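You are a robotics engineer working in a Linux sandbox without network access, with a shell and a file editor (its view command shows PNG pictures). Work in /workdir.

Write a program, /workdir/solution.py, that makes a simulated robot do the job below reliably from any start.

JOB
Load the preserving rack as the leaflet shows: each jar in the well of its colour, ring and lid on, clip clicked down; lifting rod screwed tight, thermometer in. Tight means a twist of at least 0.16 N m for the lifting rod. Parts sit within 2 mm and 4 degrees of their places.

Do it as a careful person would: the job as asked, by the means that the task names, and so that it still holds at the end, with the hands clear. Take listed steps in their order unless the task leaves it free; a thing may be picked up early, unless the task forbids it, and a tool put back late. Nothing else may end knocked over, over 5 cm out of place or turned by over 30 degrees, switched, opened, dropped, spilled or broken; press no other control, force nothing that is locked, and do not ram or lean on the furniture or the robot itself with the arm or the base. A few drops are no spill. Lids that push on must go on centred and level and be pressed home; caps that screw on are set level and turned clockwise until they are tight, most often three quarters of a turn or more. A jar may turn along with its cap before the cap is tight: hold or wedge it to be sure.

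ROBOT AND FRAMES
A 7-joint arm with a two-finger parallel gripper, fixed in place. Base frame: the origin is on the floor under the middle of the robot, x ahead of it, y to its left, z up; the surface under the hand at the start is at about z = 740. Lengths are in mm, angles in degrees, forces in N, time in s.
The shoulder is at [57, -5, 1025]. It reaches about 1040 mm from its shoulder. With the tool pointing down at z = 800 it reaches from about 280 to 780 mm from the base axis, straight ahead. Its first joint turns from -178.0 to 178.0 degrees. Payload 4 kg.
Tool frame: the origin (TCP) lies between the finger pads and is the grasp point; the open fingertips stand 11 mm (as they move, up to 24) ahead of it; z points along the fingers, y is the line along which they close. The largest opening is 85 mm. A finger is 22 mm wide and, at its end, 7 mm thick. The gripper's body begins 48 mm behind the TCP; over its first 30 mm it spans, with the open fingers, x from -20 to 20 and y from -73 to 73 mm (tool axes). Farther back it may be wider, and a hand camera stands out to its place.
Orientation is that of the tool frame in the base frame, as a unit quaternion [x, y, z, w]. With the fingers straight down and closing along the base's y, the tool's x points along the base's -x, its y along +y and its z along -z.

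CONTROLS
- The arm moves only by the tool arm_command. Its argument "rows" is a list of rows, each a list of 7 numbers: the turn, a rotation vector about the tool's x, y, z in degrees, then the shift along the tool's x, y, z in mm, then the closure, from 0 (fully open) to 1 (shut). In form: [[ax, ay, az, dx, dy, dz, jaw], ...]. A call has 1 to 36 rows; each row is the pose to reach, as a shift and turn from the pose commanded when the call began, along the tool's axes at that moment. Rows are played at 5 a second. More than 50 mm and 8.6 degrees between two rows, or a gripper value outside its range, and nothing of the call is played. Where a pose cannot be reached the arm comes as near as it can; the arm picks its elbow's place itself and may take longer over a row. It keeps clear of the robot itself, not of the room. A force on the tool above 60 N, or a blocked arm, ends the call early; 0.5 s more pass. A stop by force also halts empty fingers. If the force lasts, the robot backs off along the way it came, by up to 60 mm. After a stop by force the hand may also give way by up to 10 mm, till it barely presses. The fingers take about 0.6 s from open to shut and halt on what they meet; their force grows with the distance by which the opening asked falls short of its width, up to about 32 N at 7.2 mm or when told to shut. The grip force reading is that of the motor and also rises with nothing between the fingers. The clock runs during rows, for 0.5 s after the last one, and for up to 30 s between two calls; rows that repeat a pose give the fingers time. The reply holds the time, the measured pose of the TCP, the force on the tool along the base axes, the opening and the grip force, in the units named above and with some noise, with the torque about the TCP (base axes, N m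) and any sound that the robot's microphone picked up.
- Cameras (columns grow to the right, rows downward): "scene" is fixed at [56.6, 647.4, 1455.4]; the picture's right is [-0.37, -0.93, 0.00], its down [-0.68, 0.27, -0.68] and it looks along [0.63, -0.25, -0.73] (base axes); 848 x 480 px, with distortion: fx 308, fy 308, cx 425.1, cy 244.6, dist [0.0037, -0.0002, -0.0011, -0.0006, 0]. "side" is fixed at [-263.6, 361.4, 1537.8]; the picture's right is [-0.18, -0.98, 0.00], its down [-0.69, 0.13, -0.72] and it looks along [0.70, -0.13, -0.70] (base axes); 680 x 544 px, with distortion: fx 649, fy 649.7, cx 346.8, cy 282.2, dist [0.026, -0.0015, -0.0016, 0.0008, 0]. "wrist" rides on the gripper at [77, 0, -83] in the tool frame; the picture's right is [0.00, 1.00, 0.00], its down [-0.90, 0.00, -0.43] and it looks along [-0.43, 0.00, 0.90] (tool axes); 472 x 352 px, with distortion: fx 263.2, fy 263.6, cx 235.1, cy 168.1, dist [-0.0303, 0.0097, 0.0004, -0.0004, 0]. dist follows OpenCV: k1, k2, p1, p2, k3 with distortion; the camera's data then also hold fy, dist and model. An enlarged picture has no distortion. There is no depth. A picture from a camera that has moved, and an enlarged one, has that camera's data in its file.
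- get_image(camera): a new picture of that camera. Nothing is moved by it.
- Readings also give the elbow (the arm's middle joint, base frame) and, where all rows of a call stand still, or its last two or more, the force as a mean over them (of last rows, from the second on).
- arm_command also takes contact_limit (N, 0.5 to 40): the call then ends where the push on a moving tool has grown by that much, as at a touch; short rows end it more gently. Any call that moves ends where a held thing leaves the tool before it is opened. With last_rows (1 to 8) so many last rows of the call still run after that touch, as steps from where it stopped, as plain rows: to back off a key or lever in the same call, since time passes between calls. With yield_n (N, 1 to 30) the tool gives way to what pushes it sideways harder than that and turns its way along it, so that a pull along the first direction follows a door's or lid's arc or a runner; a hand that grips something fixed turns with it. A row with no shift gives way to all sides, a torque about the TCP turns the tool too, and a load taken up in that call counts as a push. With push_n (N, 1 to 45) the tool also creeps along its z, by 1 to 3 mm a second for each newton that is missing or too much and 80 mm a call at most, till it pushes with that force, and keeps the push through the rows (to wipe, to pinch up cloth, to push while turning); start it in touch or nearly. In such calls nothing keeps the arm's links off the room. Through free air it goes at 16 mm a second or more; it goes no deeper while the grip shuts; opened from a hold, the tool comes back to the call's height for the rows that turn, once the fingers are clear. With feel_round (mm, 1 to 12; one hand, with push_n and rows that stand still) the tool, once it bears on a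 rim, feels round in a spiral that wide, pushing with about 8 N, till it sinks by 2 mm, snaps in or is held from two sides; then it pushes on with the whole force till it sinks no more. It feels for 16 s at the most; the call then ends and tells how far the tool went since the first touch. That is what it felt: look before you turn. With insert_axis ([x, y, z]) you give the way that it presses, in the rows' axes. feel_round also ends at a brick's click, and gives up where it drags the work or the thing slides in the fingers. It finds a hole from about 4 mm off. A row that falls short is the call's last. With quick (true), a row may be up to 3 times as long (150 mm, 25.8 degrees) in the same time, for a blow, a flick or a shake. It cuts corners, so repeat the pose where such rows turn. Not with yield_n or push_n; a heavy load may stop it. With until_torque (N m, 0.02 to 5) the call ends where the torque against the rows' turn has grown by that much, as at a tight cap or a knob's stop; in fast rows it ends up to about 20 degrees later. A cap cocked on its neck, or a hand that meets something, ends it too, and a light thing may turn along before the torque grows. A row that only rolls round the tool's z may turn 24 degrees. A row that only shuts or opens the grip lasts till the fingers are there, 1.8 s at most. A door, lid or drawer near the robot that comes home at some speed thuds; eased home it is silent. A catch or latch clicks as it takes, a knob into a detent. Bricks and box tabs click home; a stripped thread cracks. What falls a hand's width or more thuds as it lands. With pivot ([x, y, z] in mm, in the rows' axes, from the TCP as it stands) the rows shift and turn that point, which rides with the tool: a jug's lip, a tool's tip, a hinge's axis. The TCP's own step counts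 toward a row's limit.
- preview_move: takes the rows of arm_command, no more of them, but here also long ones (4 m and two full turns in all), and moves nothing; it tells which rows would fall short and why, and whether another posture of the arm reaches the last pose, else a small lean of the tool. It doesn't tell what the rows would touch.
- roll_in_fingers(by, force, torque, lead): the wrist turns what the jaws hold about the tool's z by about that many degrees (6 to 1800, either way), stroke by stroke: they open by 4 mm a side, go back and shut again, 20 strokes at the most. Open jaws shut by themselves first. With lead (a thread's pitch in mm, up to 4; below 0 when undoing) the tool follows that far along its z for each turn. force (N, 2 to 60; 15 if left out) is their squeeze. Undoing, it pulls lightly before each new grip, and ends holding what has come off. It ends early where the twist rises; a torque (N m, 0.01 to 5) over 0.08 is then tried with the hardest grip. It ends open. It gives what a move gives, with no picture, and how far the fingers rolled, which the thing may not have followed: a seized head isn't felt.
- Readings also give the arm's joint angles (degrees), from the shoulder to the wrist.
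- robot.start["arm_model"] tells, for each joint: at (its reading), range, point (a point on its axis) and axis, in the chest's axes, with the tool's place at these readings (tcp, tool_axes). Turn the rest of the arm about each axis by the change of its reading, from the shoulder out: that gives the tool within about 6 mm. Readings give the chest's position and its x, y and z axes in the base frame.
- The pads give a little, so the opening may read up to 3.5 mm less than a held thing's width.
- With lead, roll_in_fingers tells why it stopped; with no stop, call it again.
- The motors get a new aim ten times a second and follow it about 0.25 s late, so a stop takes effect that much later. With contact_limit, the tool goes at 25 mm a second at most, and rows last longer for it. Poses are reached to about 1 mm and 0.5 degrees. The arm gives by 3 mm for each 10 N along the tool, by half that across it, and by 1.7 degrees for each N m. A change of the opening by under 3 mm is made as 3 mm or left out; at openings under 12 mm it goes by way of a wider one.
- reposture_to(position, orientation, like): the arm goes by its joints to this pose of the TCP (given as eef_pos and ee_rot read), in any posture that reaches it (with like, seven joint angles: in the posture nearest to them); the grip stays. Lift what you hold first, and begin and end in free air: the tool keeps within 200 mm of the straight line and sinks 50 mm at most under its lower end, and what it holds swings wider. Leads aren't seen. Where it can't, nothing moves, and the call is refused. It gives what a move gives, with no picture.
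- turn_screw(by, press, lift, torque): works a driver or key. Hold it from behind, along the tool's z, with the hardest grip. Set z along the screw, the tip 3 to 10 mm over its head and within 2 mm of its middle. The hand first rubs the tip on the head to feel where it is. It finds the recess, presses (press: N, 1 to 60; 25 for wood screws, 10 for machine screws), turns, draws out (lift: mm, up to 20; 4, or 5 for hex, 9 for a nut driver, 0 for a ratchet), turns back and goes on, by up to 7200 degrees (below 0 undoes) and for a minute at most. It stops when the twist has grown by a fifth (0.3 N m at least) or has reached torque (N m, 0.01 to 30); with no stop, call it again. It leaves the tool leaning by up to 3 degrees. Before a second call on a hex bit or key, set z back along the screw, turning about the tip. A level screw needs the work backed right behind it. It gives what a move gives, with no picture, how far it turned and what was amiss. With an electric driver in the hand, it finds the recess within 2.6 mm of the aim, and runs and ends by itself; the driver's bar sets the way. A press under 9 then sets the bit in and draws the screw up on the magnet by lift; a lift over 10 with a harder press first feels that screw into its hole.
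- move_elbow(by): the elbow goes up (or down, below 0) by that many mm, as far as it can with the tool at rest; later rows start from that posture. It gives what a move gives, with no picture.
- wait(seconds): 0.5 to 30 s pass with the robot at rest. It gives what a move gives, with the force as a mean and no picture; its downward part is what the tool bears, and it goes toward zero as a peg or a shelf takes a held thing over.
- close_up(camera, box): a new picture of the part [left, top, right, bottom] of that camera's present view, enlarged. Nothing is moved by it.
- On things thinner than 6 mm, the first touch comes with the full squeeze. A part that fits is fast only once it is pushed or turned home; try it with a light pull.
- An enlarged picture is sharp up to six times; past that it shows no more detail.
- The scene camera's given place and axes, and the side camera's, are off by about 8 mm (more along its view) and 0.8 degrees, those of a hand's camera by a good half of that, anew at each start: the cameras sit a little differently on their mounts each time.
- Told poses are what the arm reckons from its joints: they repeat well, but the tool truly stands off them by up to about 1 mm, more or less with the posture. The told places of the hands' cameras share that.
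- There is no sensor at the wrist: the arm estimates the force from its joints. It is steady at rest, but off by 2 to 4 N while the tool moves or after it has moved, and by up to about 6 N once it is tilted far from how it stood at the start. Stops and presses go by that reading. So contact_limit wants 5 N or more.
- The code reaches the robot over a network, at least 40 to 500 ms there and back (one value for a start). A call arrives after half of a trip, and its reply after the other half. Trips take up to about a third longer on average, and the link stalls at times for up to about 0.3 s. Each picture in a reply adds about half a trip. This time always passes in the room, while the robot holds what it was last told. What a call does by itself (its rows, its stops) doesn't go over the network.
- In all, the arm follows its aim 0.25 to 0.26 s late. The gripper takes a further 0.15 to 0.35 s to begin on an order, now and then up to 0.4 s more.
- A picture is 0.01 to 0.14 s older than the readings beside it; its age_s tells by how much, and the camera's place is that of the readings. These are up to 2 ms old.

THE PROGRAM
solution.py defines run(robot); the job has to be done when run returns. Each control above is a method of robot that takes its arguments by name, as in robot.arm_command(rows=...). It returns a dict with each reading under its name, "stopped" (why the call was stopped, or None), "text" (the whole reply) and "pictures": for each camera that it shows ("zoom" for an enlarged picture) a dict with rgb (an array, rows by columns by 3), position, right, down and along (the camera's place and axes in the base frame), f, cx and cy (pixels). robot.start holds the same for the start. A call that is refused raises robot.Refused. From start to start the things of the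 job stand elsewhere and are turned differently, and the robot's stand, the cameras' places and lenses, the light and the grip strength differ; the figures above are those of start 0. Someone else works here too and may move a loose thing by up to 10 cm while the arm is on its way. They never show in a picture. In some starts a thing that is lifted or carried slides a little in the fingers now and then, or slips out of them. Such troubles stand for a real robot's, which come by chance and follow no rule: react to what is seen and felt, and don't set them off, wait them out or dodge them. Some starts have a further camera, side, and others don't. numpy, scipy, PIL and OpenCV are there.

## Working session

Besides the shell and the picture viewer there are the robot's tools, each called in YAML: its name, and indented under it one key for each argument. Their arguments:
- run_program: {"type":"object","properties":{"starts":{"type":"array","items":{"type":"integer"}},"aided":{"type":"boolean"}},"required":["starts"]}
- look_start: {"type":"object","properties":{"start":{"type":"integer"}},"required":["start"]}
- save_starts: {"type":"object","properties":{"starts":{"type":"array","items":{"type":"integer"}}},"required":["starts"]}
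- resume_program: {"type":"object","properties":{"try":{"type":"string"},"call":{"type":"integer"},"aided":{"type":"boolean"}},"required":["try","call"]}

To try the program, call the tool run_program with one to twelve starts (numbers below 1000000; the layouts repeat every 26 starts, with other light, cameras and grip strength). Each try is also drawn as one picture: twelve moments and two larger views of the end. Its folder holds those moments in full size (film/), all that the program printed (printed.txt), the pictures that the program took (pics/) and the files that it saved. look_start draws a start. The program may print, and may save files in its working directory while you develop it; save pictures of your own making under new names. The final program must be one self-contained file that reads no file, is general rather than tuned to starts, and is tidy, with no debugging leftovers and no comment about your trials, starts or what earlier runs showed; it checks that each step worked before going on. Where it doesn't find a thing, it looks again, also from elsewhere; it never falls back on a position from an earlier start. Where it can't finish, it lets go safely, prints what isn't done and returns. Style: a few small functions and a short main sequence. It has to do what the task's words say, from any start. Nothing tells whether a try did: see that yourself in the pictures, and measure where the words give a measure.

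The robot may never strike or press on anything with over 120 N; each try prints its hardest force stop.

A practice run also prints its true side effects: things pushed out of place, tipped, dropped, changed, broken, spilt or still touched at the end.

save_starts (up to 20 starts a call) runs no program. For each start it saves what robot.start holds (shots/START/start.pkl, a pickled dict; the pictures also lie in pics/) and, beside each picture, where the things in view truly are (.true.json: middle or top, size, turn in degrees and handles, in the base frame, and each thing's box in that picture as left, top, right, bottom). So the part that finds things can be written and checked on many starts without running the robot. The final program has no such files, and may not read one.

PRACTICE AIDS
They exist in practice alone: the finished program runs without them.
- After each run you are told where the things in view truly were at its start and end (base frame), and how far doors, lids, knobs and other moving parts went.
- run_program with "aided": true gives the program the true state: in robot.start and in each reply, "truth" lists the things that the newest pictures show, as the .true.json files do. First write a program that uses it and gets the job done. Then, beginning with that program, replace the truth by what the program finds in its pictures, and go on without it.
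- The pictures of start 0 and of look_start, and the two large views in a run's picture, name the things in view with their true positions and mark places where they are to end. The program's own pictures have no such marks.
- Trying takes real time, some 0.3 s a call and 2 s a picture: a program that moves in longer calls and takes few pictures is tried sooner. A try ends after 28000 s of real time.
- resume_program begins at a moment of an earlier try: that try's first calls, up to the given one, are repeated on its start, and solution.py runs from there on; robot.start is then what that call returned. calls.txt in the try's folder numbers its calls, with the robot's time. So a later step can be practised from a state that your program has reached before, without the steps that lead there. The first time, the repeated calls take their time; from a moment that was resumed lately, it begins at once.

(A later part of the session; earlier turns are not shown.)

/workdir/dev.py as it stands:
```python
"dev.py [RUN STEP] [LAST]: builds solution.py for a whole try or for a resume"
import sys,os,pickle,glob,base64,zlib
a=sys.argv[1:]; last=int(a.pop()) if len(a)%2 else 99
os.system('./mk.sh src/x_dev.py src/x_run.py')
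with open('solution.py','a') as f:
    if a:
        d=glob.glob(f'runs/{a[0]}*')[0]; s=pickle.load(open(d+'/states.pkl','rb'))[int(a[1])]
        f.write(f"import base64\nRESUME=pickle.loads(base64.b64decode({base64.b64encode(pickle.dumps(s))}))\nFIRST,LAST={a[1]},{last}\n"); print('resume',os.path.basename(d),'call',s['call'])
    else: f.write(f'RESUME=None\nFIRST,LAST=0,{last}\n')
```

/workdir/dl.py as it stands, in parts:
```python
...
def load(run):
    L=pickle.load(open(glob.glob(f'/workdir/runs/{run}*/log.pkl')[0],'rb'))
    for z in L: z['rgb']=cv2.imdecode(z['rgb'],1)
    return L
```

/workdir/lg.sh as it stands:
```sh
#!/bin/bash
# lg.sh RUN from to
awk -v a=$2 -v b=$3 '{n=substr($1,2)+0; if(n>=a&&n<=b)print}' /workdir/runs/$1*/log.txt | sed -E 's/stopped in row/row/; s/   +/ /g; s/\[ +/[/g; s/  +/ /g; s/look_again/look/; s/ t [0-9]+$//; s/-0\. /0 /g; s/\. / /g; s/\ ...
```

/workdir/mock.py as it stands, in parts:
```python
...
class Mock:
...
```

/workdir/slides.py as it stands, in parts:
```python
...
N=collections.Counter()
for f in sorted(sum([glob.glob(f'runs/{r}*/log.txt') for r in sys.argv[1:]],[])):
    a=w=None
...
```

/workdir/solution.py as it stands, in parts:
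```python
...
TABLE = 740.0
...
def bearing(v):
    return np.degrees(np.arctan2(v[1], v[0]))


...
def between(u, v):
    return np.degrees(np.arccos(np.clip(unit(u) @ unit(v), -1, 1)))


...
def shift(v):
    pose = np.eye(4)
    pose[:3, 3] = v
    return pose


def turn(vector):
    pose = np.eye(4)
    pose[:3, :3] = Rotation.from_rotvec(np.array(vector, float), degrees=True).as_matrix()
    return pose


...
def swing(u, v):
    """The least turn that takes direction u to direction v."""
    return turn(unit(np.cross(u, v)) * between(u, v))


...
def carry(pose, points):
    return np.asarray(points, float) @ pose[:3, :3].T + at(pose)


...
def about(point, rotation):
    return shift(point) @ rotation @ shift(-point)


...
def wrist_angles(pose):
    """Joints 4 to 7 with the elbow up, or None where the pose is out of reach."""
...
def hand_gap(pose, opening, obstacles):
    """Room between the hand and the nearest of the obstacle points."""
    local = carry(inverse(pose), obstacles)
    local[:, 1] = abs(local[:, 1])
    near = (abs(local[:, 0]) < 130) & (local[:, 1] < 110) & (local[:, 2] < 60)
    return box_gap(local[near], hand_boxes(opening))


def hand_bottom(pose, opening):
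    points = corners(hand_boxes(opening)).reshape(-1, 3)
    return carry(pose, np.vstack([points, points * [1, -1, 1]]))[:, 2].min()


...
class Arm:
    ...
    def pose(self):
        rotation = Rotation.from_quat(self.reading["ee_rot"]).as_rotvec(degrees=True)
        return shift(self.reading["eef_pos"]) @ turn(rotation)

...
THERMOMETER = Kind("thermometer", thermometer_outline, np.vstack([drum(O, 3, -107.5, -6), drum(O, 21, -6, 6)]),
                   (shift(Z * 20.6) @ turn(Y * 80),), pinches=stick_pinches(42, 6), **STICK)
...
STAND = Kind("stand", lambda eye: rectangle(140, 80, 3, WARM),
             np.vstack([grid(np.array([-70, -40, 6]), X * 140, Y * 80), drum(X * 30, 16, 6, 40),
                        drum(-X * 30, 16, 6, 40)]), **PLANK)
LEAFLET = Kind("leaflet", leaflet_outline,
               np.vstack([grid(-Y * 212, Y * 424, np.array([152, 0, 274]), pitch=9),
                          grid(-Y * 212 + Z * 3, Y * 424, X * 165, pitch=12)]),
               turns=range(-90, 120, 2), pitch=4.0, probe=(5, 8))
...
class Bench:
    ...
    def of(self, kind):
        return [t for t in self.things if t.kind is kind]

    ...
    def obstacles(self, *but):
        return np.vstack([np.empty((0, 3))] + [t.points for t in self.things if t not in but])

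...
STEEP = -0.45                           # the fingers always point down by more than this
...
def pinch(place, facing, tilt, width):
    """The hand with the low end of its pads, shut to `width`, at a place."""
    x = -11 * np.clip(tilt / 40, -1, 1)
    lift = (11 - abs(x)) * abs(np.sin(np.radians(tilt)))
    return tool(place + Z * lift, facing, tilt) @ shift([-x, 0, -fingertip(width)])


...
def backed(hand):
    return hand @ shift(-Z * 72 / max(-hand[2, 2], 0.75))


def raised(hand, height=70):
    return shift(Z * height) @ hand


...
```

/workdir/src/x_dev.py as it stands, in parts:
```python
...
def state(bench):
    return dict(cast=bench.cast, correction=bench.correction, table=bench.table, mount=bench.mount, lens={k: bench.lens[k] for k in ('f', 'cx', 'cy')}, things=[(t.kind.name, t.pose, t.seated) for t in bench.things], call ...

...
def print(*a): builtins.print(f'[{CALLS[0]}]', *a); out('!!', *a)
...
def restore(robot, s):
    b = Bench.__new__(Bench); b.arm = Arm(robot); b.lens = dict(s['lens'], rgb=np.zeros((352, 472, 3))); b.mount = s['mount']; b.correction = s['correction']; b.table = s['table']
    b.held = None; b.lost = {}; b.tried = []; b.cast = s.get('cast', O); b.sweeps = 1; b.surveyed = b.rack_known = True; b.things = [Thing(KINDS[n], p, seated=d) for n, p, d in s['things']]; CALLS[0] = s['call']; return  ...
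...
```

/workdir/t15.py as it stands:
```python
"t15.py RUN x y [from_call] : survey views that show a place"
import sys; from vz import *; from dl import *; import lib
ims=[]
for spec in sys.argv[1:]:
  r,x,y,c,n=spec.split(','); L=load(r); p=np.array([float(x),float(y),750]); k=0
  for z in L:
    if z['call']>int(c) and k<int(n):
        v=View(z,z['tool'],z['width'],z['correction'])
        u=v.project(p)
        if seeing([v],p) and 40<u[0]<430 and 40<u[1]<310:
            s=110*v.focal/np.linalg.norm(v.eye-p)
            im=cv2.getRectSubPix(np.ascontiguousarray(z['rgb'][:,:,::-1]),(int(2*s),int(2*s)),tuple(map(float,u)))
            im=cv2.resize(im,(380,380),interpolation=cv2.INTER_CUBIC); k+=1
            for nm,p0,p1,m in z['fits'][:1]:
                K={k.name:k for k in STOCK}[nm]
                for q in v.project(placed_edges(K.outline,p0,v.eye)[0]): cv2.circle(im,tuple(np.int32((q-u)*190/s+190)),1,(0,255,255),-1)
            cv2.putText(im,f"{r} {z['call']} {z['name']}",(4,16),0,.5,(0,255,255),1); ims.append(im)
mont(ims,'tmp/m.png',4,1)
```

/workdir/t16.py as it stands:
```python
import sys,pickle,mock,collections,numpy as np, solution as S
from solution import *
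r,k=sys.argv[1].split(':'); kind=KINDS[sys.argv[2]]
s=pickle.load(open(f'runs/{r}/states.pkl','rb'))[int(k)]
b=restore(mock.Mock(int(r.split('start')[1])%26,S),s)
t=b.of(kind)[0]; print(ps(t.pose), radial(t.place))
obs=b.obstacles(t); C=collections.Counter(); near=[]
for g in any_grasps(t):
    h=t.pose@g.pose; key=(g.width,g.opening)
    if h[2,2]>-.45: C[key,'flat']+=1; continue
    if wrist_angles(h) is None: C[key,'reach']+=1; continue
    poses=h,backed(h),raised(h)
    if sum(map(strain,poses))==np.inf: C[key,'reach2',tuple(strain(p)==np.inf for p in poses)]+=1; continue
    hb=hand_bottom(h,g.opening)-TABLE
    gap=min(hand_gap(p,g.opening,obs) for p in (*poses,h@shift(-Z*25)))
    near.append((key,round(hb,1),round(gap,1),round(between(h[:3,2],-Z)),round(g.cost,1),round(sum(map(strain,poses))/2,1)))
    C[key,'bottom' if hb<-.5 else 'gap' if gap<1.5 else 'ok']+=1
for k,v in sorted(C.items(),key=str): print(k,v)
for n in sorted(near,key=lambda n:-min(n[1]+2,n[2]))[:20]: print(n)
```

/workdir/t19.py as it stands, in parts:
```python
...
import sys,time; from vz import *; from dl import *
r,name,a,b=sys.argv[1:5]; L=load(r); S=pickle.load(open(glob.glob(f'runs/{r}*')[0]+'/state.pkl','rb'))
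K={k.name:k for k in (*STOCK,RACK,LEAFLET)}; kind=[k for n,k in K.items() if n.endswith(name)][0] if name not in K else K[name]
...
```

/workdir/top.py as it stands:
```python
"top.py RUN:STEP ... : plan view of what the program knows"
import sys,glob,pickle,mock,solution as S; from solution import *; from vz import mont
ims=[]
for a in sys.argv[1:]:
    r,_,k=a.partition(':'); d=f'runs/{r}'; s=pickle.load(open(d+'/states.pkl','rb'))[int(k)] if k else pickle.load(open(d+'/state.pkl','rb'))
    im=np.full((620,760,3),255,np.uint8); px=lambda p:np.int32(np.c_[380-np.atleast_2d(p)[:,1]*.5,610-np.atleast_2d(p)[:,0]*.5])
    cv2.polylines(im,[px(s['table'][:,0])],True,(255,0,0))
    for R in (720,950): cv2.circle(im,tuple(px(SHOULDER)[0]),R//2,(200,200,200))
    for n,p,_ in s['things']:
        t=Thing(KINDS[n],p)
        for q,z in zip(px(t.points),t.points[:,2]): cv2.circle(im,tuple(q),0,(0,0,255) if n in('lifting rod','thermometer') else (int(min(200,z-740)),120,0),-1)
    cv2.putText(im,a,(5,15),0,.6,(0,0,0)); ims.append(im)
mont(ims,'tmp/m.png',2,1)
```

View /workdir/tmp/m.png

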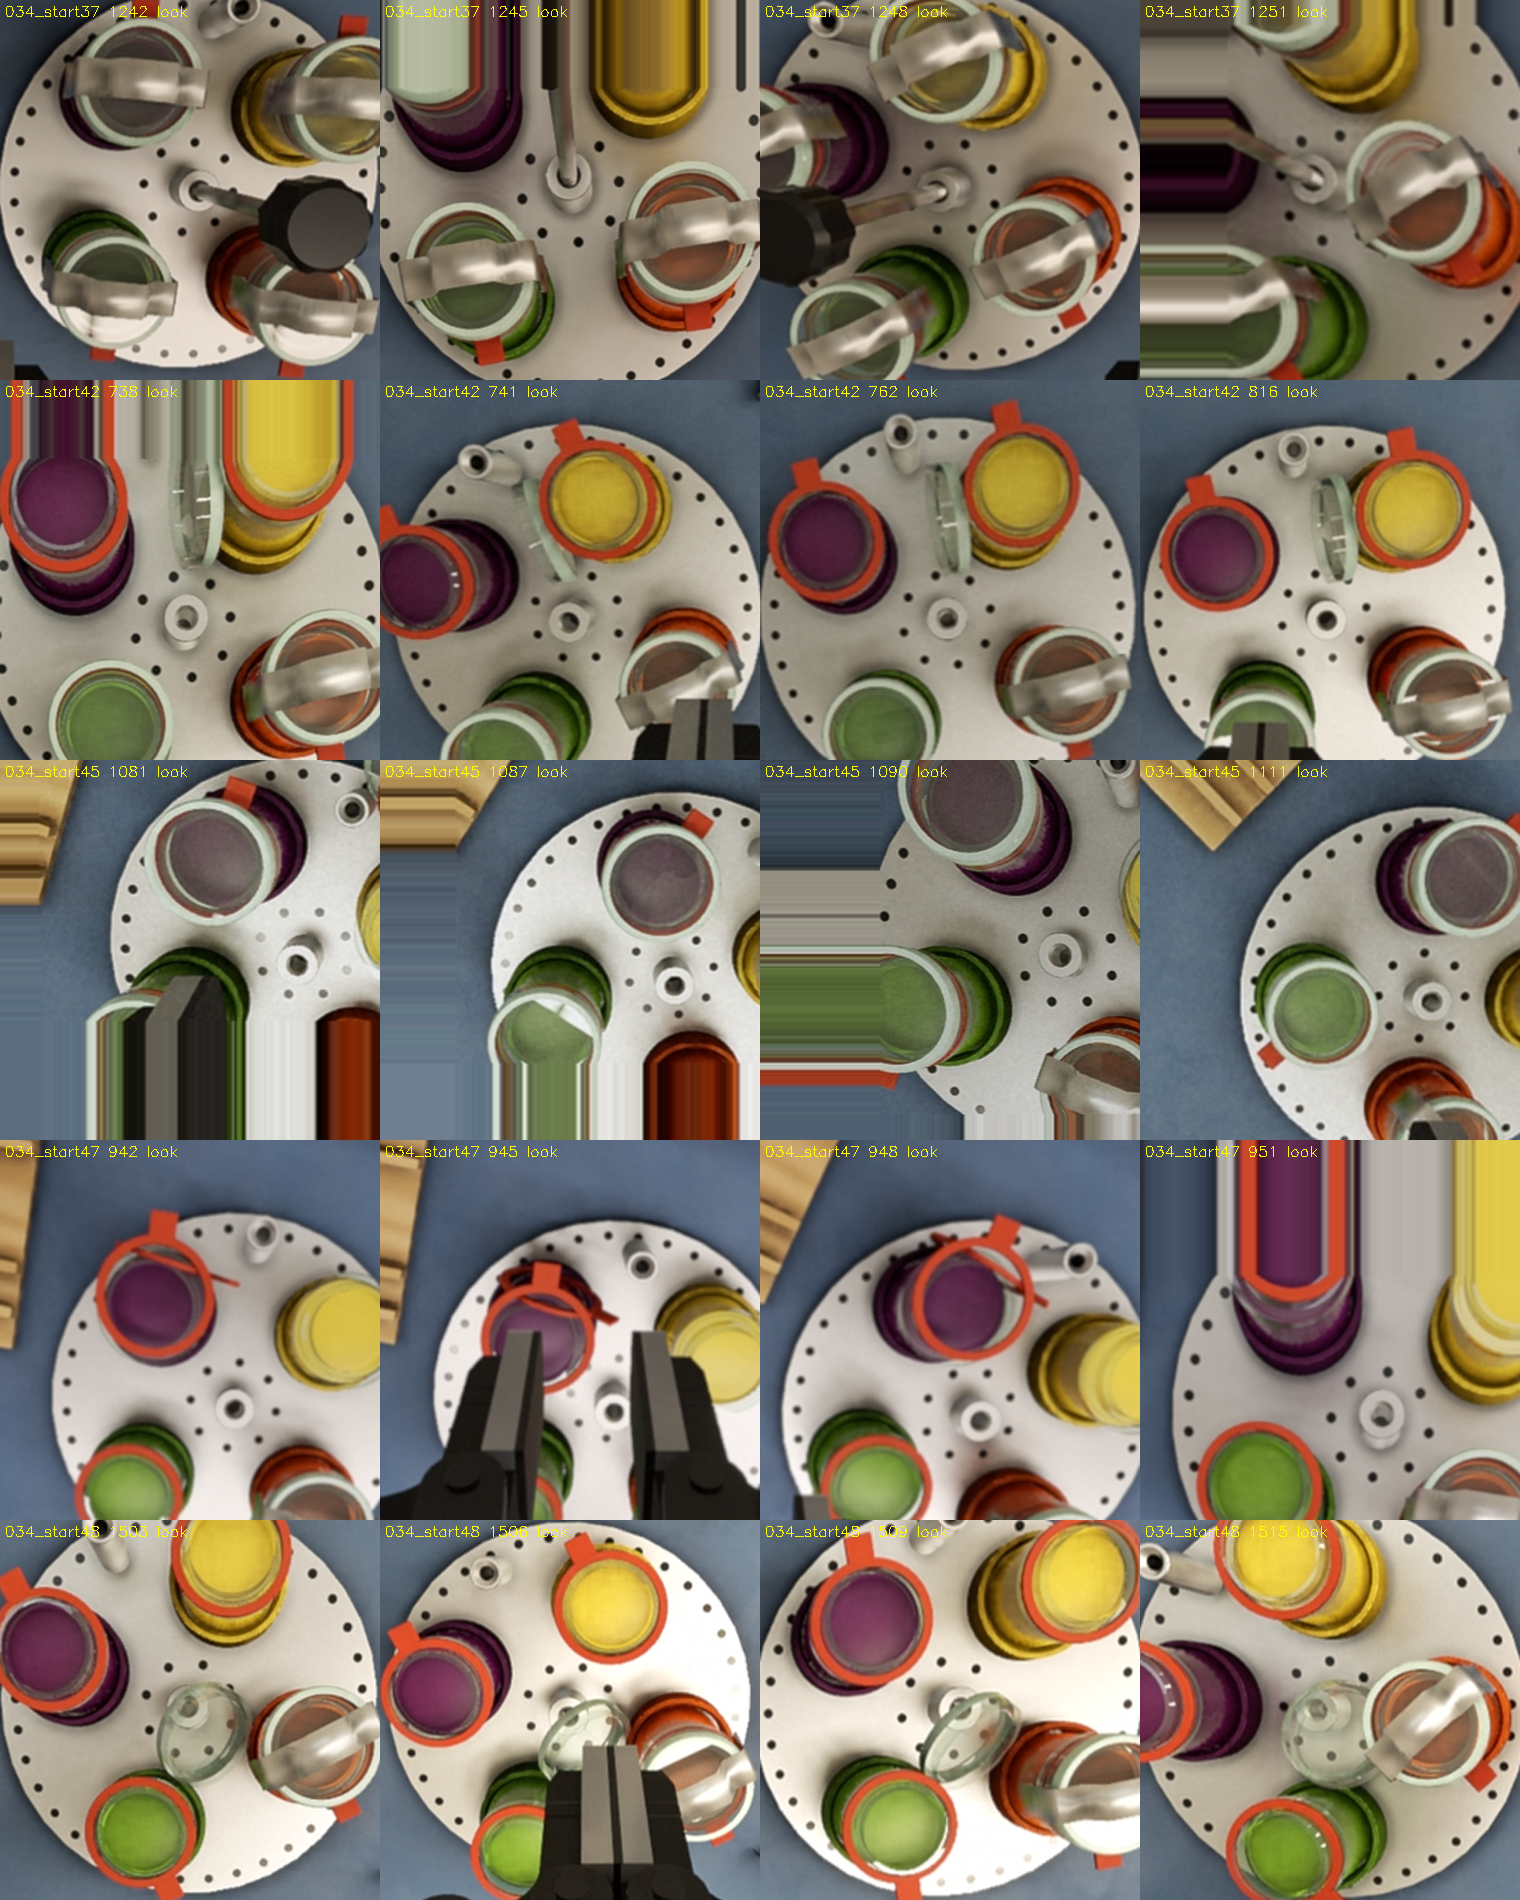

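```bash
cd /workdir; ./lg.sh 034_start45 440 470; echo ...;  ./lg.sh 034_start45 471 1000 | grep -v "^\[...\] *repo" | cut -c1-160 | tail -75
```

```text
[443] width 53.6
[446] rackcheck #103 n 123 plain 0.94
[449] arm_ [413.2, 280.6, 828.9] F [-0.2, 0.6, 1.6] w 53.6 row 1: TOUCH 
[449] lower [450 38 829 0 0 -9] err [0.3 1 0 ] [-0.3 0.1 0.2]
[454] look #104 lid m 0.76 d [0.3 0.7 0 ] [0 0 0] [412.4 280.9 805 ] yaw 44.5 tilt 0.0 TRUE [413.0, 281.0, 811.0] yaw 125.0 tilt 0 z [805.0, 817.0]
[454] STEP 11 seat_lid purple
[454] approach lid polar [464 10 763 0 0 -40] open 70 cost 0.0
[457] look #105 lid m 0.92 d [0.2 -0.4 0 ] [0 0 0] [517.4 80.4 740 ] yaw -0.0 tilt 0.0 TRUE [518.0, 80.0, 746.0] yaw 179.0 tilt 0 z [740.0, 752.0]
[457] look #105 lid m 0.91 d [-0.1 0.2 0 ] [0 0 0] [517.3 80.6 740 ] yaw 0.0 tilt 0.0 
[462] width 53.6
[464] arm_ [519.6, 209.9, 871.3] F [-0.7, 2.0, 0.0] w 0.0 row 11: the held thing left the tool 
[464] !! seat_lid: the lid did not arrive
[466] repo [469.4, 187.0, 1030.6] F [0.7, 1.3, -0.7] w 0.0 [24.1, 20.3, -0.4, 84.3, 0.2, 75.4, 0.0]
...
[547] found 0 159s therm 371,-152,761:0.78 lid 301,28,740:0.74 LACK lid
[562] found 1 (0, 9, 20, 40, 68) 5s LACK lid
[640] found 1 3s LACK lid
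[655] found 2 (0, 9, 20, 40, 68) 12s lid 580,213,740:0.53 
[655] approach lid polar [562 22 763 0 0 -37] open 70 cost 0.0
[658] look #169 lid m 0.54 d [1.9 -0.2 0 ] [0 0 -0] [581.5 213.3 740 ] yaw 0.0 tilt 0.0 TRUE [580.0, 214.0, 750.0] yaw 32.0 tilt 171 z [738.0, 762.0]
[658] look #169 lid m 0.43 d [-0.3 -0.1 0 ] [0 0 0] [581.1 213.2 740 ] yaw 0.0 tilt 0.0 
[665] INJECT lid ['take', 'line'] 5 7 from [580.9 212.9 789.2] yaw -0.0 tilt 0.2
[665] !! seat_lid: the lid did not come up
[745] found 0 175s therm 372,-152,764:0.78 lid 301,28,740:0.71 LACK lid
[760] found 1 (0, 9, 20, 40, 68) 8s LACK lid
[847] found 1 3s LACK lid
[862] found 2 (0, 9, 20, 40, 68) 14s LACK lid
[940] found 2 2s LACK lid
[955] found 3 (0, 9, 20, 40, 68) 6s lid 576,208,740:0.49 
[955] approach lid polar [243 7 764 -10 1 -97] open 70 cost 0.8
[958] look #266 lid m 0.87 d [0.1 -0.3 0 ] [0 0 -0] [301.4 27.4 740 ] yaw -0.0 tilt 0.0 TRUE [302.0, 27.0, 746.0] yaw -95.0 tilt 0 z [740.0, 752.0]
[958] look #266 lid m 0.83 d [0 0 0] [0 0 0] [301.4 27.4 740 ] yaw 0.0 tilt 0.0 
[963] width 53.6
[966] rackcheck #267 n 132 plain 0.97
[969] arm_ [507.0, 279.8, 830.8] F [0.5, 0.3, 0.8] w 53.6 row 1: TOUCH 
[969] lower [527 32 830 -10 0 -93] err [0.8 0.2 0.6] [-0.2 0.3 0.2]
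[974] look #268 lid m 0.79 d [-0.6 -0.4 0 ] [0 0 0] [507.1 278 805 ] yaw 29.5 tilt 0.0 TRUE [508.0, 278.0, 811.0] yaw -66.0 tilt 0 z [805.0, 817.0]
[974] STEP 12 seat_lid yellow
[974] approach lid polar [556 22 763 0 0 -37] open 70 cost 0.0
[977] look #269 lid m 0.44 d [-0.3 0.4 0 ] [0 0 -0] [575.7 208.3 740 ] yaw 0.0 tilt 0.0 TRUE [575.0, 208.0, 751.0] yaw 24.0 tilt 170 z [738.0, 763.0]
[977] look #269 lid m 0.45 d [0.2 -0.1 0 ] [0 0 -0] [575.9 208.2 740 ] yaw 0.0 tilt 0.0 
[982] width 53.6
[985] rackcheck #270 n 106 plain 0.97
[988] arm_ [505.3, 184.3, 833.1] F [1.1, 1.5, -0.8] w 53.6 row 1: TOUCH 
[988] lower [483 22 829 0 0 -38] err [-0.6 -0.2 4.3] [-0.1 0.2 -0.1]
[988] !! seat_lid: the lid does not go on
[994] arm_ [576.8, 207.8, 775.2] F [2.1, 1.6, 0.0] w 53.6 row 2: TOUCH 
[994] lower [556 22 764 0 0 -37] err [0.9 -0.4 11.4] [0.1 0.1 -0.1]
```

```bash
cd /workdir; ./lg.sh 034_start45 995 1400 | grep -v "^\[...\] *repo" | cut -c1-170 | tail -24; python t15.py 034_start45,580,213,548,4 034_start45,320,409,1400,4  034_start45,302,27,548,4;
```

```text
[1078] found 0 151s therm 371,-153,761:0.79 LACK lid
[1093] found 1 (0, 9, 20, 40, 68) 11s LACK lid
[1168] found 1 3s LACK lid
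[1183] found 2 (0, 9, 20, 40, 68) 10s LACK lid
[1261] found 2 3s LACK lid
[1276] found 3 (0, 9, 20, 40, 68) 8s lid 574,210,741:0.50 
[1276] approach lid polar [557 22 763 -4 2 -29] open 70.0 cost 0.2
[1279] look #364 lid m 0.62 d [1.2 0 0 ] [0 0 2.9] [575.7 209.9 740.5] yaw 3.6 tilt 8.5 TRUE [576.0, 210.0, 750.0] yaw 20.0 tilt 170 z [738.0, 763.0]
[1279] look #364 lid m 0.55 d [-0.2 -0.1 0 ] [0 0 2.1] [575.5 209.8 740.5] yaw 5.8 tilt 8.5 
[1284] width 53.6
[1289] arm_ [316.9, 404.9, 768.2] F [-0.9, 3.4, 1.1] w 53.6 row 2: TOUCH 
[1289] lower [479 58 767 -3 -7 -23] err [0 0.7 0.7] [-0.1 0 -0.1]
[1291] approach lid polar [481 58 763 0 0 2] open 70 cost 0.0
[1294] look #365 lid m 0.41 d [5.2 0.3 0 ] [0 0 0] [321.5 409.3 740 ] yaw 42.5 tilt 0.0 TRUE [320.0, 406.0, 746.0] yaw 62.0 tilt 180 z [740.0, 752.0]
[1299] width 55.6
[1302] rackcheck #366 n 104 plain 1.00
[1305] arm_ [508.1, 185.4, 837.4] F [1.1, 1.8, 0.2] w 55.6 row 1: TOUCH 
[1305] lower [485 22 832 0 0 -6] err [0 0.2 5.2] [0 0 0.3]
[1305] !! seat_lid: the lid does not go on
[1311] arm_ [324.0, 410.9, 768.9] F [0.6, 0.5, -0.4] w 55.3 row 2: TOUCH 
[1311] lower [488 57 767 0 0 -13] err [0.9 -0.1 1.7] [0 0.2 0.2]
[1314] repo [302.5, 378.8, 1030.2] F [1.0, 2.8, -0.8] w 70.4 [56.2, 20.2, -1.5, 84.6, 0.6, 75.1, -0.4]
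[1395] found 0 130s LACK lid
```

View /workdir/tmp/m.png

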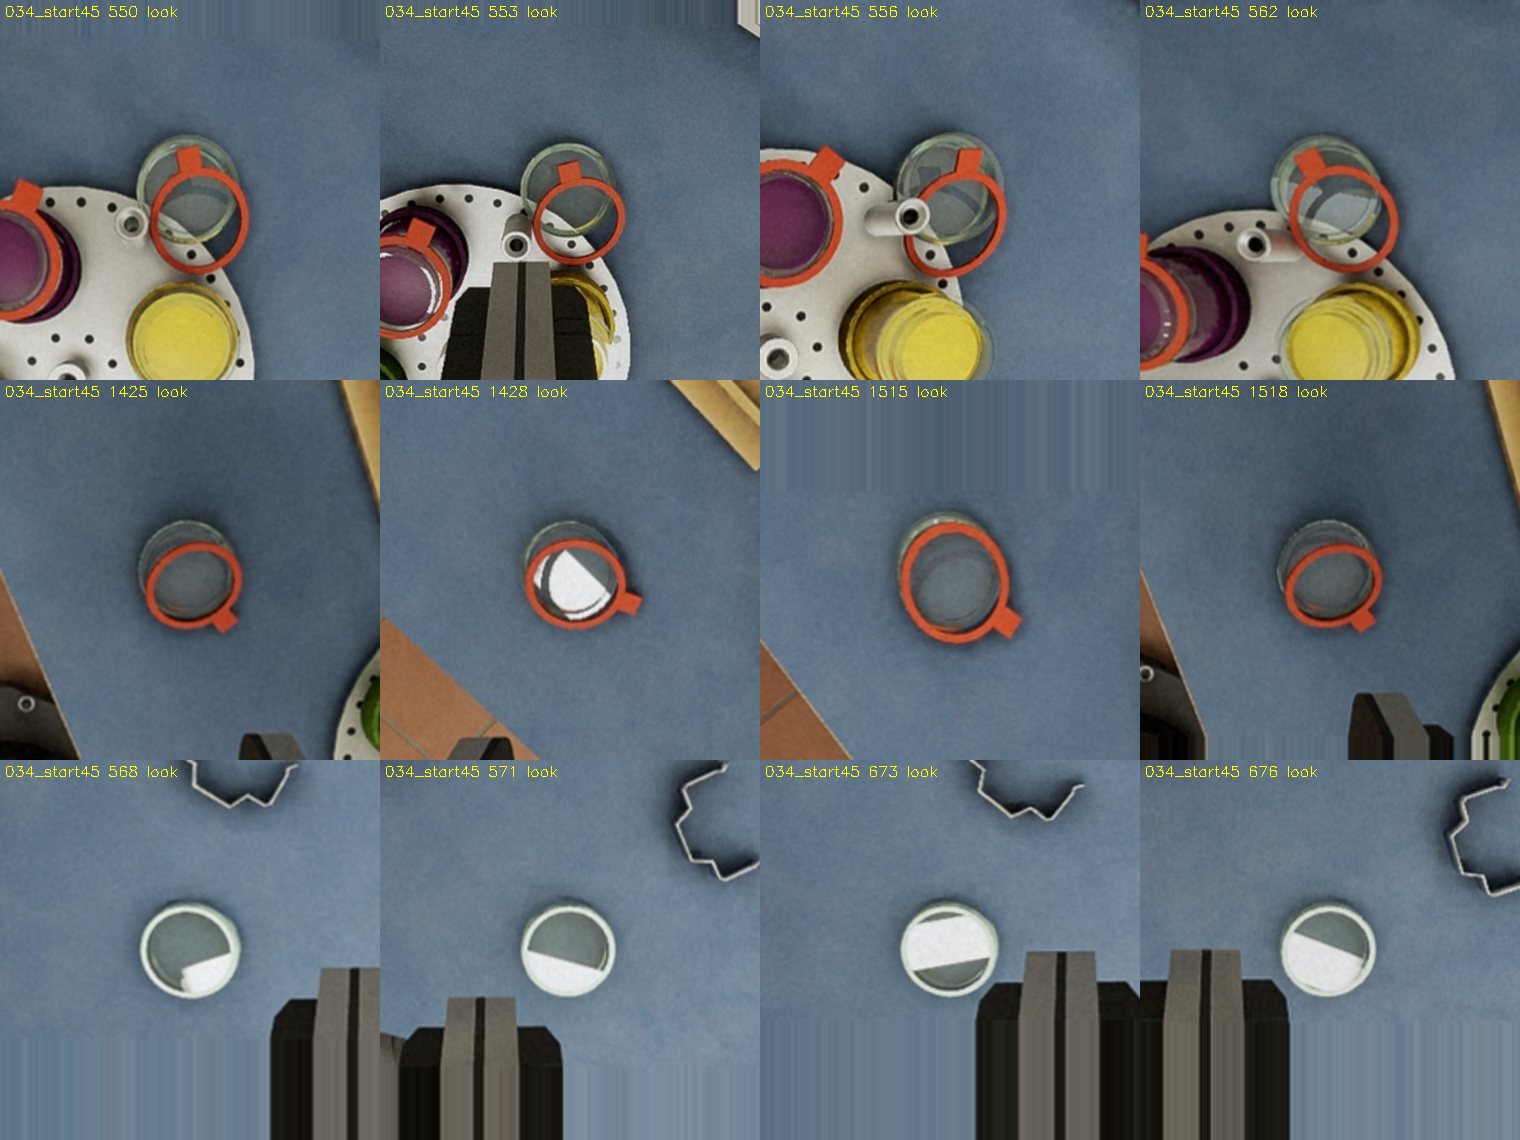

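```bash
cd /workdir; cat > drops.py <<'E'
"drops.py GLOB: every drop, its distance from the rack, and the calls till the step was done"
import sys,re,glob,pickle,numpy as np
for d in sorted(sum([glob.glob('runs/'+g) for g in sys.argv[1:]],[])):
    L=open(d+'/log.txt').read().split('\n'); S=pickle.load(open(d+'/state.pkl','rb')); rack=[p[:3,3] for n,p,_ in S['things'] if n=='rack'][0]; o=[]
    for i,l in enumerate(L):
        if ' approach ' in l: k=l.split()[2 if l.split()[3]=='polar' else 3]
        real='left the tool' in l
        if real or 'INJECT' in l:
            p=np.array([float(x) for x in re.findall(r'\[([^\]]*)\]',l)[1 if real else 2].replace(',',' ').split()]); c=int(l[1:l.index(']')])
            nxt=[m for m in L[i+2:] if 'STEP' in m or 'real' in m or 'INJECT' in m or 'left the tool' in m][0]
            bad=sum('!!' in m for m in L[i:L.index(nxt)])
            o.append(f"{k[:4].upper() if real else k[:4]}@{c} d{np.linalg.norm((p-rack)[:2]):.0f} z{p[2]-740:.0f}"+'!'*(bad-1))
    print(d[5:],'; '.join(o))
E
python drops.py '034*' '03[012]*' | grep ' .*@'
```

```text
030_start0 CLIP@570 d246 z88; CLIP@651 d246 z72
030_start10 CLIP@497 d337 z83
031_start11 CLIP@418 d379 z70; CLIP@508 d335 z169; CLIP@805 d411 z40!!!!!!
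031_start13 JAR@159 d344 z97
031_start14 CLIP@240 d189 z170; CLIP@321 d77 z170!
031_start16 JAR@160 d335 z120!; JAR@266 d193 z310!!!!
031_start19 CLIP@468 d534 z63; CLIP@572 d526 z98
032_start14 JAR@252 d128 z109
032_start22 JAR@148 d338 z169!!!!!!!!!!
032_start23 LID@388 d229 z105!
032_start26 ROD@591 d123 z270!!!!!!!!!!
032_start32 ROD@458 d210 z70
034_start37 jar@122 d122 z64; jar@226 d112 z54; CLIP@645 d303 z93; CLIP@844 d416 z71; ROD@1063 d220 z96; rod@1156 d1 z171!!!!!!!!
034_start38 lid@461 d122 z99; lid@616 d212 z61; clip@769 d296 z89; CLIP@891 d130 z170; rod@1001 d277 z78; ROD@1103 d213 z169; rod@1105 d218 z158; ROD@1264 d196 z170; ROD@1433 d184 z271
034_start39 clip@330 d499 z65; ther@819 d230 z259
034_start40 jar@129 d66 z51; jar@227 d68 z52; JAR@341 d414 z123; CLIP@482 d493 z71; CLIP@563 d458 z169; lid@779 d216 z30; CLIP@932 d389 z72; CLIP@933 d389 z76; clip@1051 d258 z114; clip@1129 d218 z58
034_start41 jar@123 d261 z30; JAR@249 d183 z112; JAR@340 d181 z98; lid@658 d240 z79; lid@769 d349 z78; clip@918 d225 z68; clip@1043 d228 z54
034_start42 jar@222 d66 z25; jar@230 d68 z36; jar@239 d66 z37; jar@339 d249 z17; lid@655 d53 z111
034_start43 clip@245 d242 z28; clip@337 d246 z70; clip@640 d431 z45; rod@882 d218 z226!
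034_start44 lid@380 d67 z146; rod@672 d466 z77; rod@768 d31 z256; rod@902 d2 z153; ther@1050 d323 z76
034_start45 LID@464 d64 z131; lid@665 d123 z49
034_start46 jar@126 d345 z70; clip@610 d434 z54; clip@736 d436 z69; clip@828 d433 z69; clip@917 d418 z57
034_start47 jar@147 d148 z63; jar@258 d66 z51; ring@400 d73 z113; ring@2388 d67 z108!!!!!
034_start48 jar@131 d175 z61; jar@255 d244 z94; ring@474 d68 z112!!!; lid@1420 d35 z147
```

```bash
cd /workdir; ./lg.sh 034_start43 955 1030 150| grep -v repo | tail -32; echo; ./lg.sh 034_start38 325 356 | tail -12;  ./lg.sh 034_start38 1505 1545 | tail -8; ./lg.sh 034_start38 1546 1665 | grep -E "found|approach"; echo;  ./lg.sh 034_start37 965 1066 | tail -7
```

```text
[965] look #210 lifting rod m 0.97 d [0.5 -0.2 0 ] [0 0 0] [522.9 -362.7 755.8] yaw 7.6 tilt 84.5 
[965] look #210 lifting rod m 0.94 d [-0.1 0.1 0 ] [0 0 0] [522.8 -362.6 755.8] yaw 7.6 tilt 84.5 
[970] width 7.6
[975] arm_ [449.8, -395.1, 771.7] F [0.1, -2.4, 1.4] w 7.6 row 2: TOUCH 
[975] lower [556 -45 772 0 0 93] err [-1.1 0.1 -0.1] [-0.2 0.1 -0.1]
[977] approach lifting rod polar [554 -41 767 -45 1 -91] open 47 cost 0.0
[980] look #211 lifting rod m 0.80 d [0.4 16 0 ] [0 0 5.9] [458.8 -361.4 755.8] yaw 53.7 tilt 84.5 
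[983] look #212 lifting rod m 0.91 d [0.2 0.5 0 ] [0 0 0.1] [458.5 -360.9 755.8] yaw 53.9 tilt 84.5 
[988] width 31.6
[993] arm_ [462.8, -374.1, 880.1] F [-0.3, 0.4, -1.0] w 31.6 row 1: TOUCH 
[993] lower [550 -43 878 33 -21 -122] err [0.4 0.8 2.1] [-0.2 0.2 -0.1]
[995] regauge #213 lifting rod m 0.81 d [0 -0.1 0 ] [0.3 0.2 -0.2] [471.7 -371.7 876.7] yaw 15.2 tilt 0.5 
[998] rackcheck #214 n 44 plain 0.90
[1001] arm_ [513.2, -169.2, 905.5] F [-0.7, -0.5, -2.4] w 31.2 row 1: TOUCH 
[1001] lower [483 -20 900 36 -16 -114] err [0.6 0 5.4] [0.1 0 -0.1]
[1005] arm_ [512.9, -169.5, 905.4] F [2.8, -0.3, -1.0] w 31.2 row 1: TOUCH 
[1005] lower [482 -21 900 36 -16 -114] err [1.8 1.2 5.3] [0.2 -0.2 -0.2]
[1008] arm_ [514.7, -166.9, 911.6] F [0.2, 0.7, -1.6] w 31.2 row 1: TOUCH 
[1008] lower [484 -20 900 36 -16 -114] err [0.5 0.7 11.5] [-0.1 0.2 0.2]
[1012] arm_ [512.0, -169.2, 905.4] F [3.0, -1.7, -2.8] w 31.2 row 1: TOUCH 
[1012] lower [481 -20 900 36 -16 -114] err [0.9 -1.6 5.3] [0.4 0.1 0.1]
[1015] arm_ [514.4, -170.6, 911.4] F [0.6, -0.2, 0.7] w 31.2 row 1: TOUCH 
[1015] lower [485 -21 900 36 -16 -114] err [0.2 0.1 11.3] [0.4 -0.2 0 ]
[1018] arm_ [509.3, -172.1, 911.5] F [-0.3, -1.3, -0.6] w 31.2 row 1: TOUCH 
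[1018] lower [481 -21 900 36 -16 -114] err [-0.2 0.2 11.4] [-0.2 0.1 0.2]
[1021] arm_ [515.5, -166.0, 911.6] F [-0.2, 0.1, 0.1] w 31.2 row 1: TOUCH 
[1021] lower [485 -20 900 36 -16 -115] err [-0.2 0 11.5] [0.1 -0.3 -0.1]
[1024] arm_ [509.9, -165.8, 911.8] F [0.6, -0.3, -0.5] w 31.2 row 1: TOUCH 
[1024] lower [479 -20 900 36 -16 -114] err [0.4 0.3 11.7] [-0.1 0.1 0 ]
[1027] arm_ [515.9, -172.3, 911.7] F [0.0, -0.7, 0.2] w 31.2 row 1: TOUCH 
[1027] lower [487 -21 900 36 -16 -114] err [0.1 -0.1 11.6] [0.1 0 -0.1]
[1028] !! seat_rod: the lifting rod does not go in

[327] look #69 ring m 0.80 d [-0.1 0 0 ] [0 0 -0.1] [395.8 542.1 755 ] yaw -45.7 tilt 0.0 
[336] slide_ring #70 ring board m 0.97 d [-2 -0.3 0 ] [0 0 -0.2] [402.8 474.2 740 ] yaw 134.6 tilt 0.0 
[336] slide_ring #70 ring m 0.99 d [-0.1 0.9 0 ] [0 0 -1.2] [486 452.5 755 ] yaw -46.9 tilt 0.0 TRUE [489.0, 449.0, 756.0] yaw 43.0 tilt 0 z [755.0, 757.0]
[336] approach ring polar [620 43 772 0 0 90] open 19 cost 0.0
[339] look #71 ring m 0.78 d [0 -0.6 0 ] [0 0 0] [485.6 452 755 ] yaw -46.9 tilt 0.0 TRUE [489.0, 449.0, 756.0] yaw 43.0 tilt 0 z [755.0, 757.0]
[339] look #71 ring m 0.81 d [0 0.1 0 ] [0 0 -0.2] [485.8 452.1 755 ] yaw -47.0 tilt 0.0 
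[344] width 12.0
[347] rackcheck #72 n 100 plain 1.00
[348] regauge #73 ring m 0.73 d [1.6 -0.2 -0.8] [0.1 1.2 -0.4] [436.2 256.8 849.5] yaw 136.4 tilt 1.2 TRUE [432.0, 261.0, 849.0] yaw -133.0 tilt 2 z [847.0, 852.0]
[354] look #74 ring m 1.00 d [0.4 0.6 3.2] [-1.2 5.6 -0.1] [435.6 257.5 807.9] yaw 135.8 tilt 5.6 TRUE [431.0, 262.0, 807.0] yaw -134.0 tilt 8 z [801.0, 813.0]
[354] !! seat_ring: the ring does not sit right
[356] repo [408.9, 284.9, 1030.4] F [0.9, -0.3, -0.8] w 18.8 [38.2, 20.3, -1.5, 84.4, 0.8, 75.2, -0.6]
[1528] arm_ [429.7, 197.5, 899.7] F [0.9, -1.0, 0.2] w 31.6 row 1: TOUCH 
[1528] lower [419 28 899 -37 -12 108] err [0.3 -0.5 0.7] [0 -0.3 -0.2]
[1538] roll [436.4, 191.1, 889.0] F [1.3, -0.4, 0.0] w 47.2 fingers rolled: 720.0 | strokes: 5 [60.9, 32.7, 51.0, 105.9, -30.9, 56.6, -149.0]
[1539] roll [435.9, 191.6, 886.5] F [1.3, -0.8, -0.3] w 47.2 fingers rolled: 720.0 | strokes: 5 [61.4, 32.7, 51.4, 106.7, -31.4, 55.5, -148.8]
[1540] roll [436.4, 190.9, 883.7] F [0.6, -0.7, 1.0] w 47.2 the twist at the wrist rose to the torque asked for fingers rolled: 684.0 | strokes: 6 [54.0, 29.7, 39.7, 106.
[1542] STEP 17 seat_thermometer
[1542] !! seat_thermometer: no thermometer can be taken
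[1544] repo [461.7, 202.5, 1029.7] F [0.5, -0.5, -1.5] w 50.0 [26.4, 20.4, -0.3, 84.3, 0.1, 75.4, 0.0]
[1619] found 0 20s therm 947,156,764:0.78 
[1619] approach thermometer polar [892 10 783 9 -34 -44] open 51 cost 5.5
[1634] approach thermometer polar [606 10 768 -45 1 -91] open 58 cost 0.0

[1055] found 0 51s lifti 588,110,756:0.97 therm 944,274,761:0.87 
[1055] approach lifting rod polar [538 13 767 -45 -4 -85] open 47 cost 0.0
[1058] look #234 lifting rod m 0.95 d [1 0.9 0 ] [0 0 -0.1] [587.1 110.8 755.8] yaw 108.0 tilt 84.5 
[1058] look #234 lifting rod m 0.82 d [-0.5 -0.4 0 ] [0 0 -0.1] [587.6 110.5 755.8] yaw 107.9 tilt 84.5 
[1063] arm_ [585.4, 119.9, 835.9] F [1.0, -0.9, -1.2] w 0.0 row 7: the held thing left the tool 
[1063] !! seat_rod: the lifting rod did not come up
[1065] repo [498.7, 100.6, 1030.0] F [-0.2, -0.9, 0.1] w 0.0 [13.8, 20.2, 1.7, 84.5, -0.8, 75.2, 0.8]
```

```bash
cd /workdir; python dev.py; sed -i 's/^for n in sorted.*/for n in sorted(near,key=lambda n:-min(n[1]+2,n[2]))[:12]: print(*n)/' t16.py; python t16.py 034_start38:17 thermometer | grep -v reach; python top.py 034_start38:17 034_start37:16
```

```text
[1542] [948.4 156.6 760.6] yaw -35.4 tilt 80.0 (np.float64(902.1382746858817), np.float64(9.995897036743747))
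[1542] ((12, 26), 'gap') 3
[1542] ((42, 51), 'bottom') 7
[1542] ((42, 51), 'flat') 12
[1542] ((42, 51), 'gap') 15
[1542] ((42, 54), 'bottom') 9
[1542] ((42, 54), 'flat') 12
[1542] ((42, 54), 'gap') 13
[1542] ((6, 14), 'bottom') 36
[1542] ((6, 14), 'flat') 14
[1542] ((6, 14), 'gap') 29
[1542] ((6, 18), 'bottom') 44
[1542] ((6, 18), 'flat') 18
[1542] ((6, 18), 'gap') 44
[1542] (6, 14) 8.4 0.9 38 5.5 0.3
[1542] (42, 51) 2.5 0.7 35 5.5 0.8
[1542] (42, 51) -0.9 0.2 41 5.8 0.1
[1542] (42, 54) -0.0 -0.2 35 3.5 0.9
[1542] (42, 51) 9.9 -0.7 38 5.5 1.1
[1542] (42, 54) -3.4 -0.7 41 3.8 0.1
[1542] (12, 26) 13.8 -2.1 46 4.3 0.5
[1542] (42, 54) 7.6 -2.1 38 3.5 1.1
[1542] (42, 51) -4.4 -2.4 48 6.2 0.0
[1542] (6, 14) 6.7 -2.8 29 5.1 1.0
[1542] (42, 54) 3.5 -3.0 41 3.9 0.3
[1542] (6, 18) 5.4 -3.0 38 2.5 0.3
```

View /workdir/tmp/m.png

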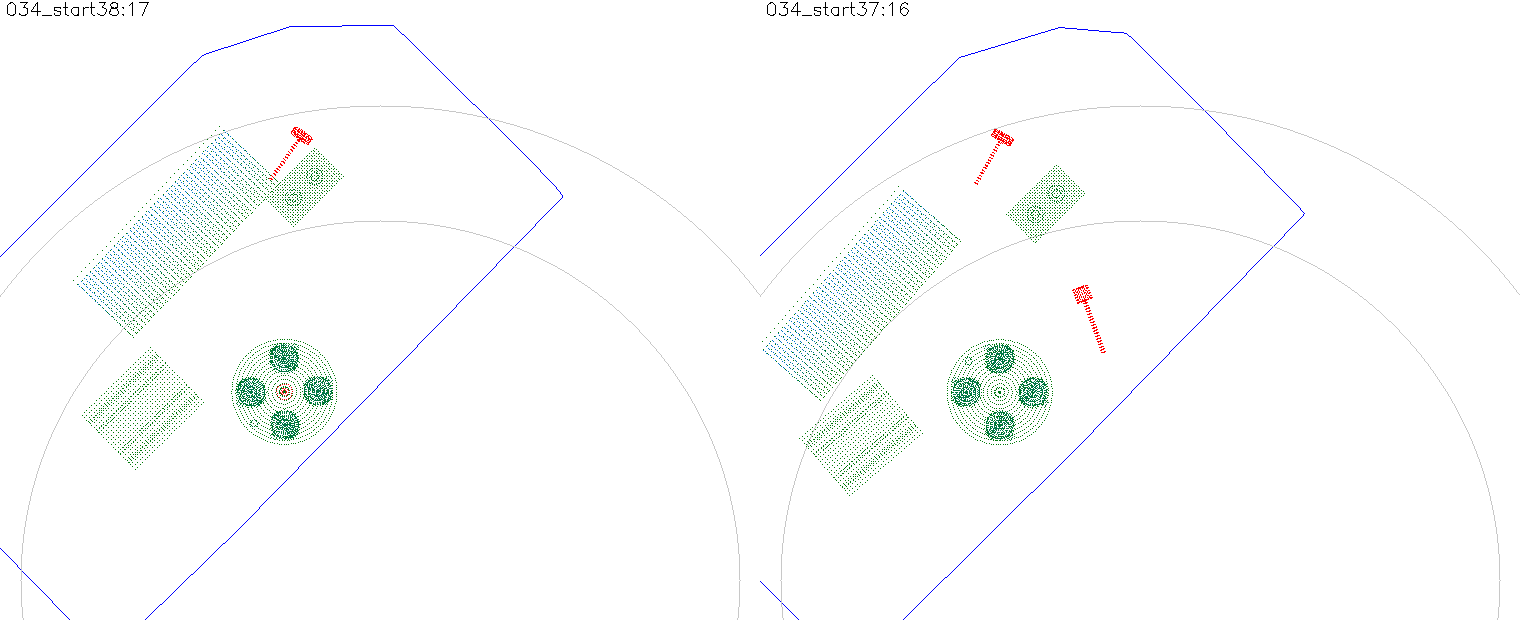

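```bash
cd /workdir; cat > t23.py <<'E'
import sys,pickle,mock,numpy as np, solution as S
from solution import *
import builtins; print=builtins.print
s=pickle.load(open(f'runs/034_start38/states.pkl','rb'))[17]
b=restore(mock.Mock(12,S),s); t=b.of(THERMOMETER)[0]; obs=b.obstacles(t); R=[]
g=np.random.default_rng(0); body=t.points
for i in range(40000):
    down=g.choice([0,g.uniform(20,100)]); w=6 if down else 42; depth=g.uniform(3,7); roll=g.uniform(0,180); tilt=g.uniform(0,60); side=g.choice([1,-1]); yaw=g.choice([0,g.uniform(-30,30)])
    frame=t.pose@turn(Z*roll); place,across=carry(frame,-Z*down),side*frame[:3,:3]@X
    if abs(between(across,Z)-90)>55: continue
    h=about(place,swing(across*[1,1,0],across))@pinch(place-Z*depth,bearing(across)+90+yaw,tilt,w); op=w+(8 if down else 9)+abs(yaw)/2.5
    if h[2,2]>STEEP or wrist_angles(h) is None: continue
    poses=h,backed(h),raised(h)
    if sum(map(strain,poses))==np.inf or hand_bottom(h,op)<TABLE-.5: continue
    gaps=[min(hand_gap(p,op,o.points) for p in (*poses,h@shift(-Z*25))) for o in (b.of(STAND)[0],b.of(LEAFLET)[0])]
    R.append((min(gaps),*gaps,down,depth,between(across,Z)-90,tilt,side,yaw,sum(map(strain,poses))/2))
R=np.array(sorted(R,reverse=True)); print(R[:8]); print(R[R[:,8]==0][:12])
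E
python t23.py
```

```text
[[18.3 18.6 18.3  0.   5.8 10.8 28.2 -1.  28.7  0.6]
 [17.9 17.9 19.5  0.   5.  13.1 28.3 -1.  27.5  0.2]
 [16.4 17.8 16.4  0.   3.4 12.7 35.2 -1.  29.5  0.6]
 [16.4 16.4 23.6  0.   4.4 17.9 23.4 -1.  26.6  0.6]
 [16.  16.  27.1  0.   3.  24.8 21.1 -1.  27.3  0.1]
 [15.9 15.9 17.5  0.   4.2 13.8 31.4 -1.  20.6  0.1]
 [15.8 15.8 21.   0.   5.4 16.5 27.  -1.  25.5  0.1]
 [15.4 15.4 28.1  0.   4.7 22.4 19.7 -1.  26.6  1. ]]
[[ 3.1  3.1  4.9 22.4  6.2 14.  31.6 -1.   0.   0.9]
 [ 2.3  2.3 25.8  0.   3.  21.4 28.3 -1.   0.   0.6]
 [ 2.   2.  26.3  0.   5.2 21.4 27.2 -1.   0.   0.9]
 [ 1.7  1.7 29.   0.   3.  26.4 27.7 -1.   0.   0.2]
 [ 1.6  1.6 29.1  0.   4.2 26.3 27.1 -1.   0.   0.2]
 [ 1.6  1.6 24.9  0.   4.7 21.1 28.3 -1.   0.   0.7]
 [ 1.5  1.5 24.7  0.   6.1 20.5 27.8 -1.   0.   1. ]
 [ 1.4  1.4  3.7 40.3  3.5 16.3 23.9 -1.   0.   1. ]
 [ 1.4  1.4 30.8  0.   4.5 25.9 25.5 -1.   0.   0.3]
 [ 1.3  1.3 31.3  0.   4.8 24.6 24.6 -1.   0.   0.7]
 [ 1.3  1.3 25.   0.   4.4 21.9 28.5 -1.   0.   0.5]
 [ 1.2  1.2 33.5  0.   3.7 28.2 24.4 -1.   0.   0.2]]
```

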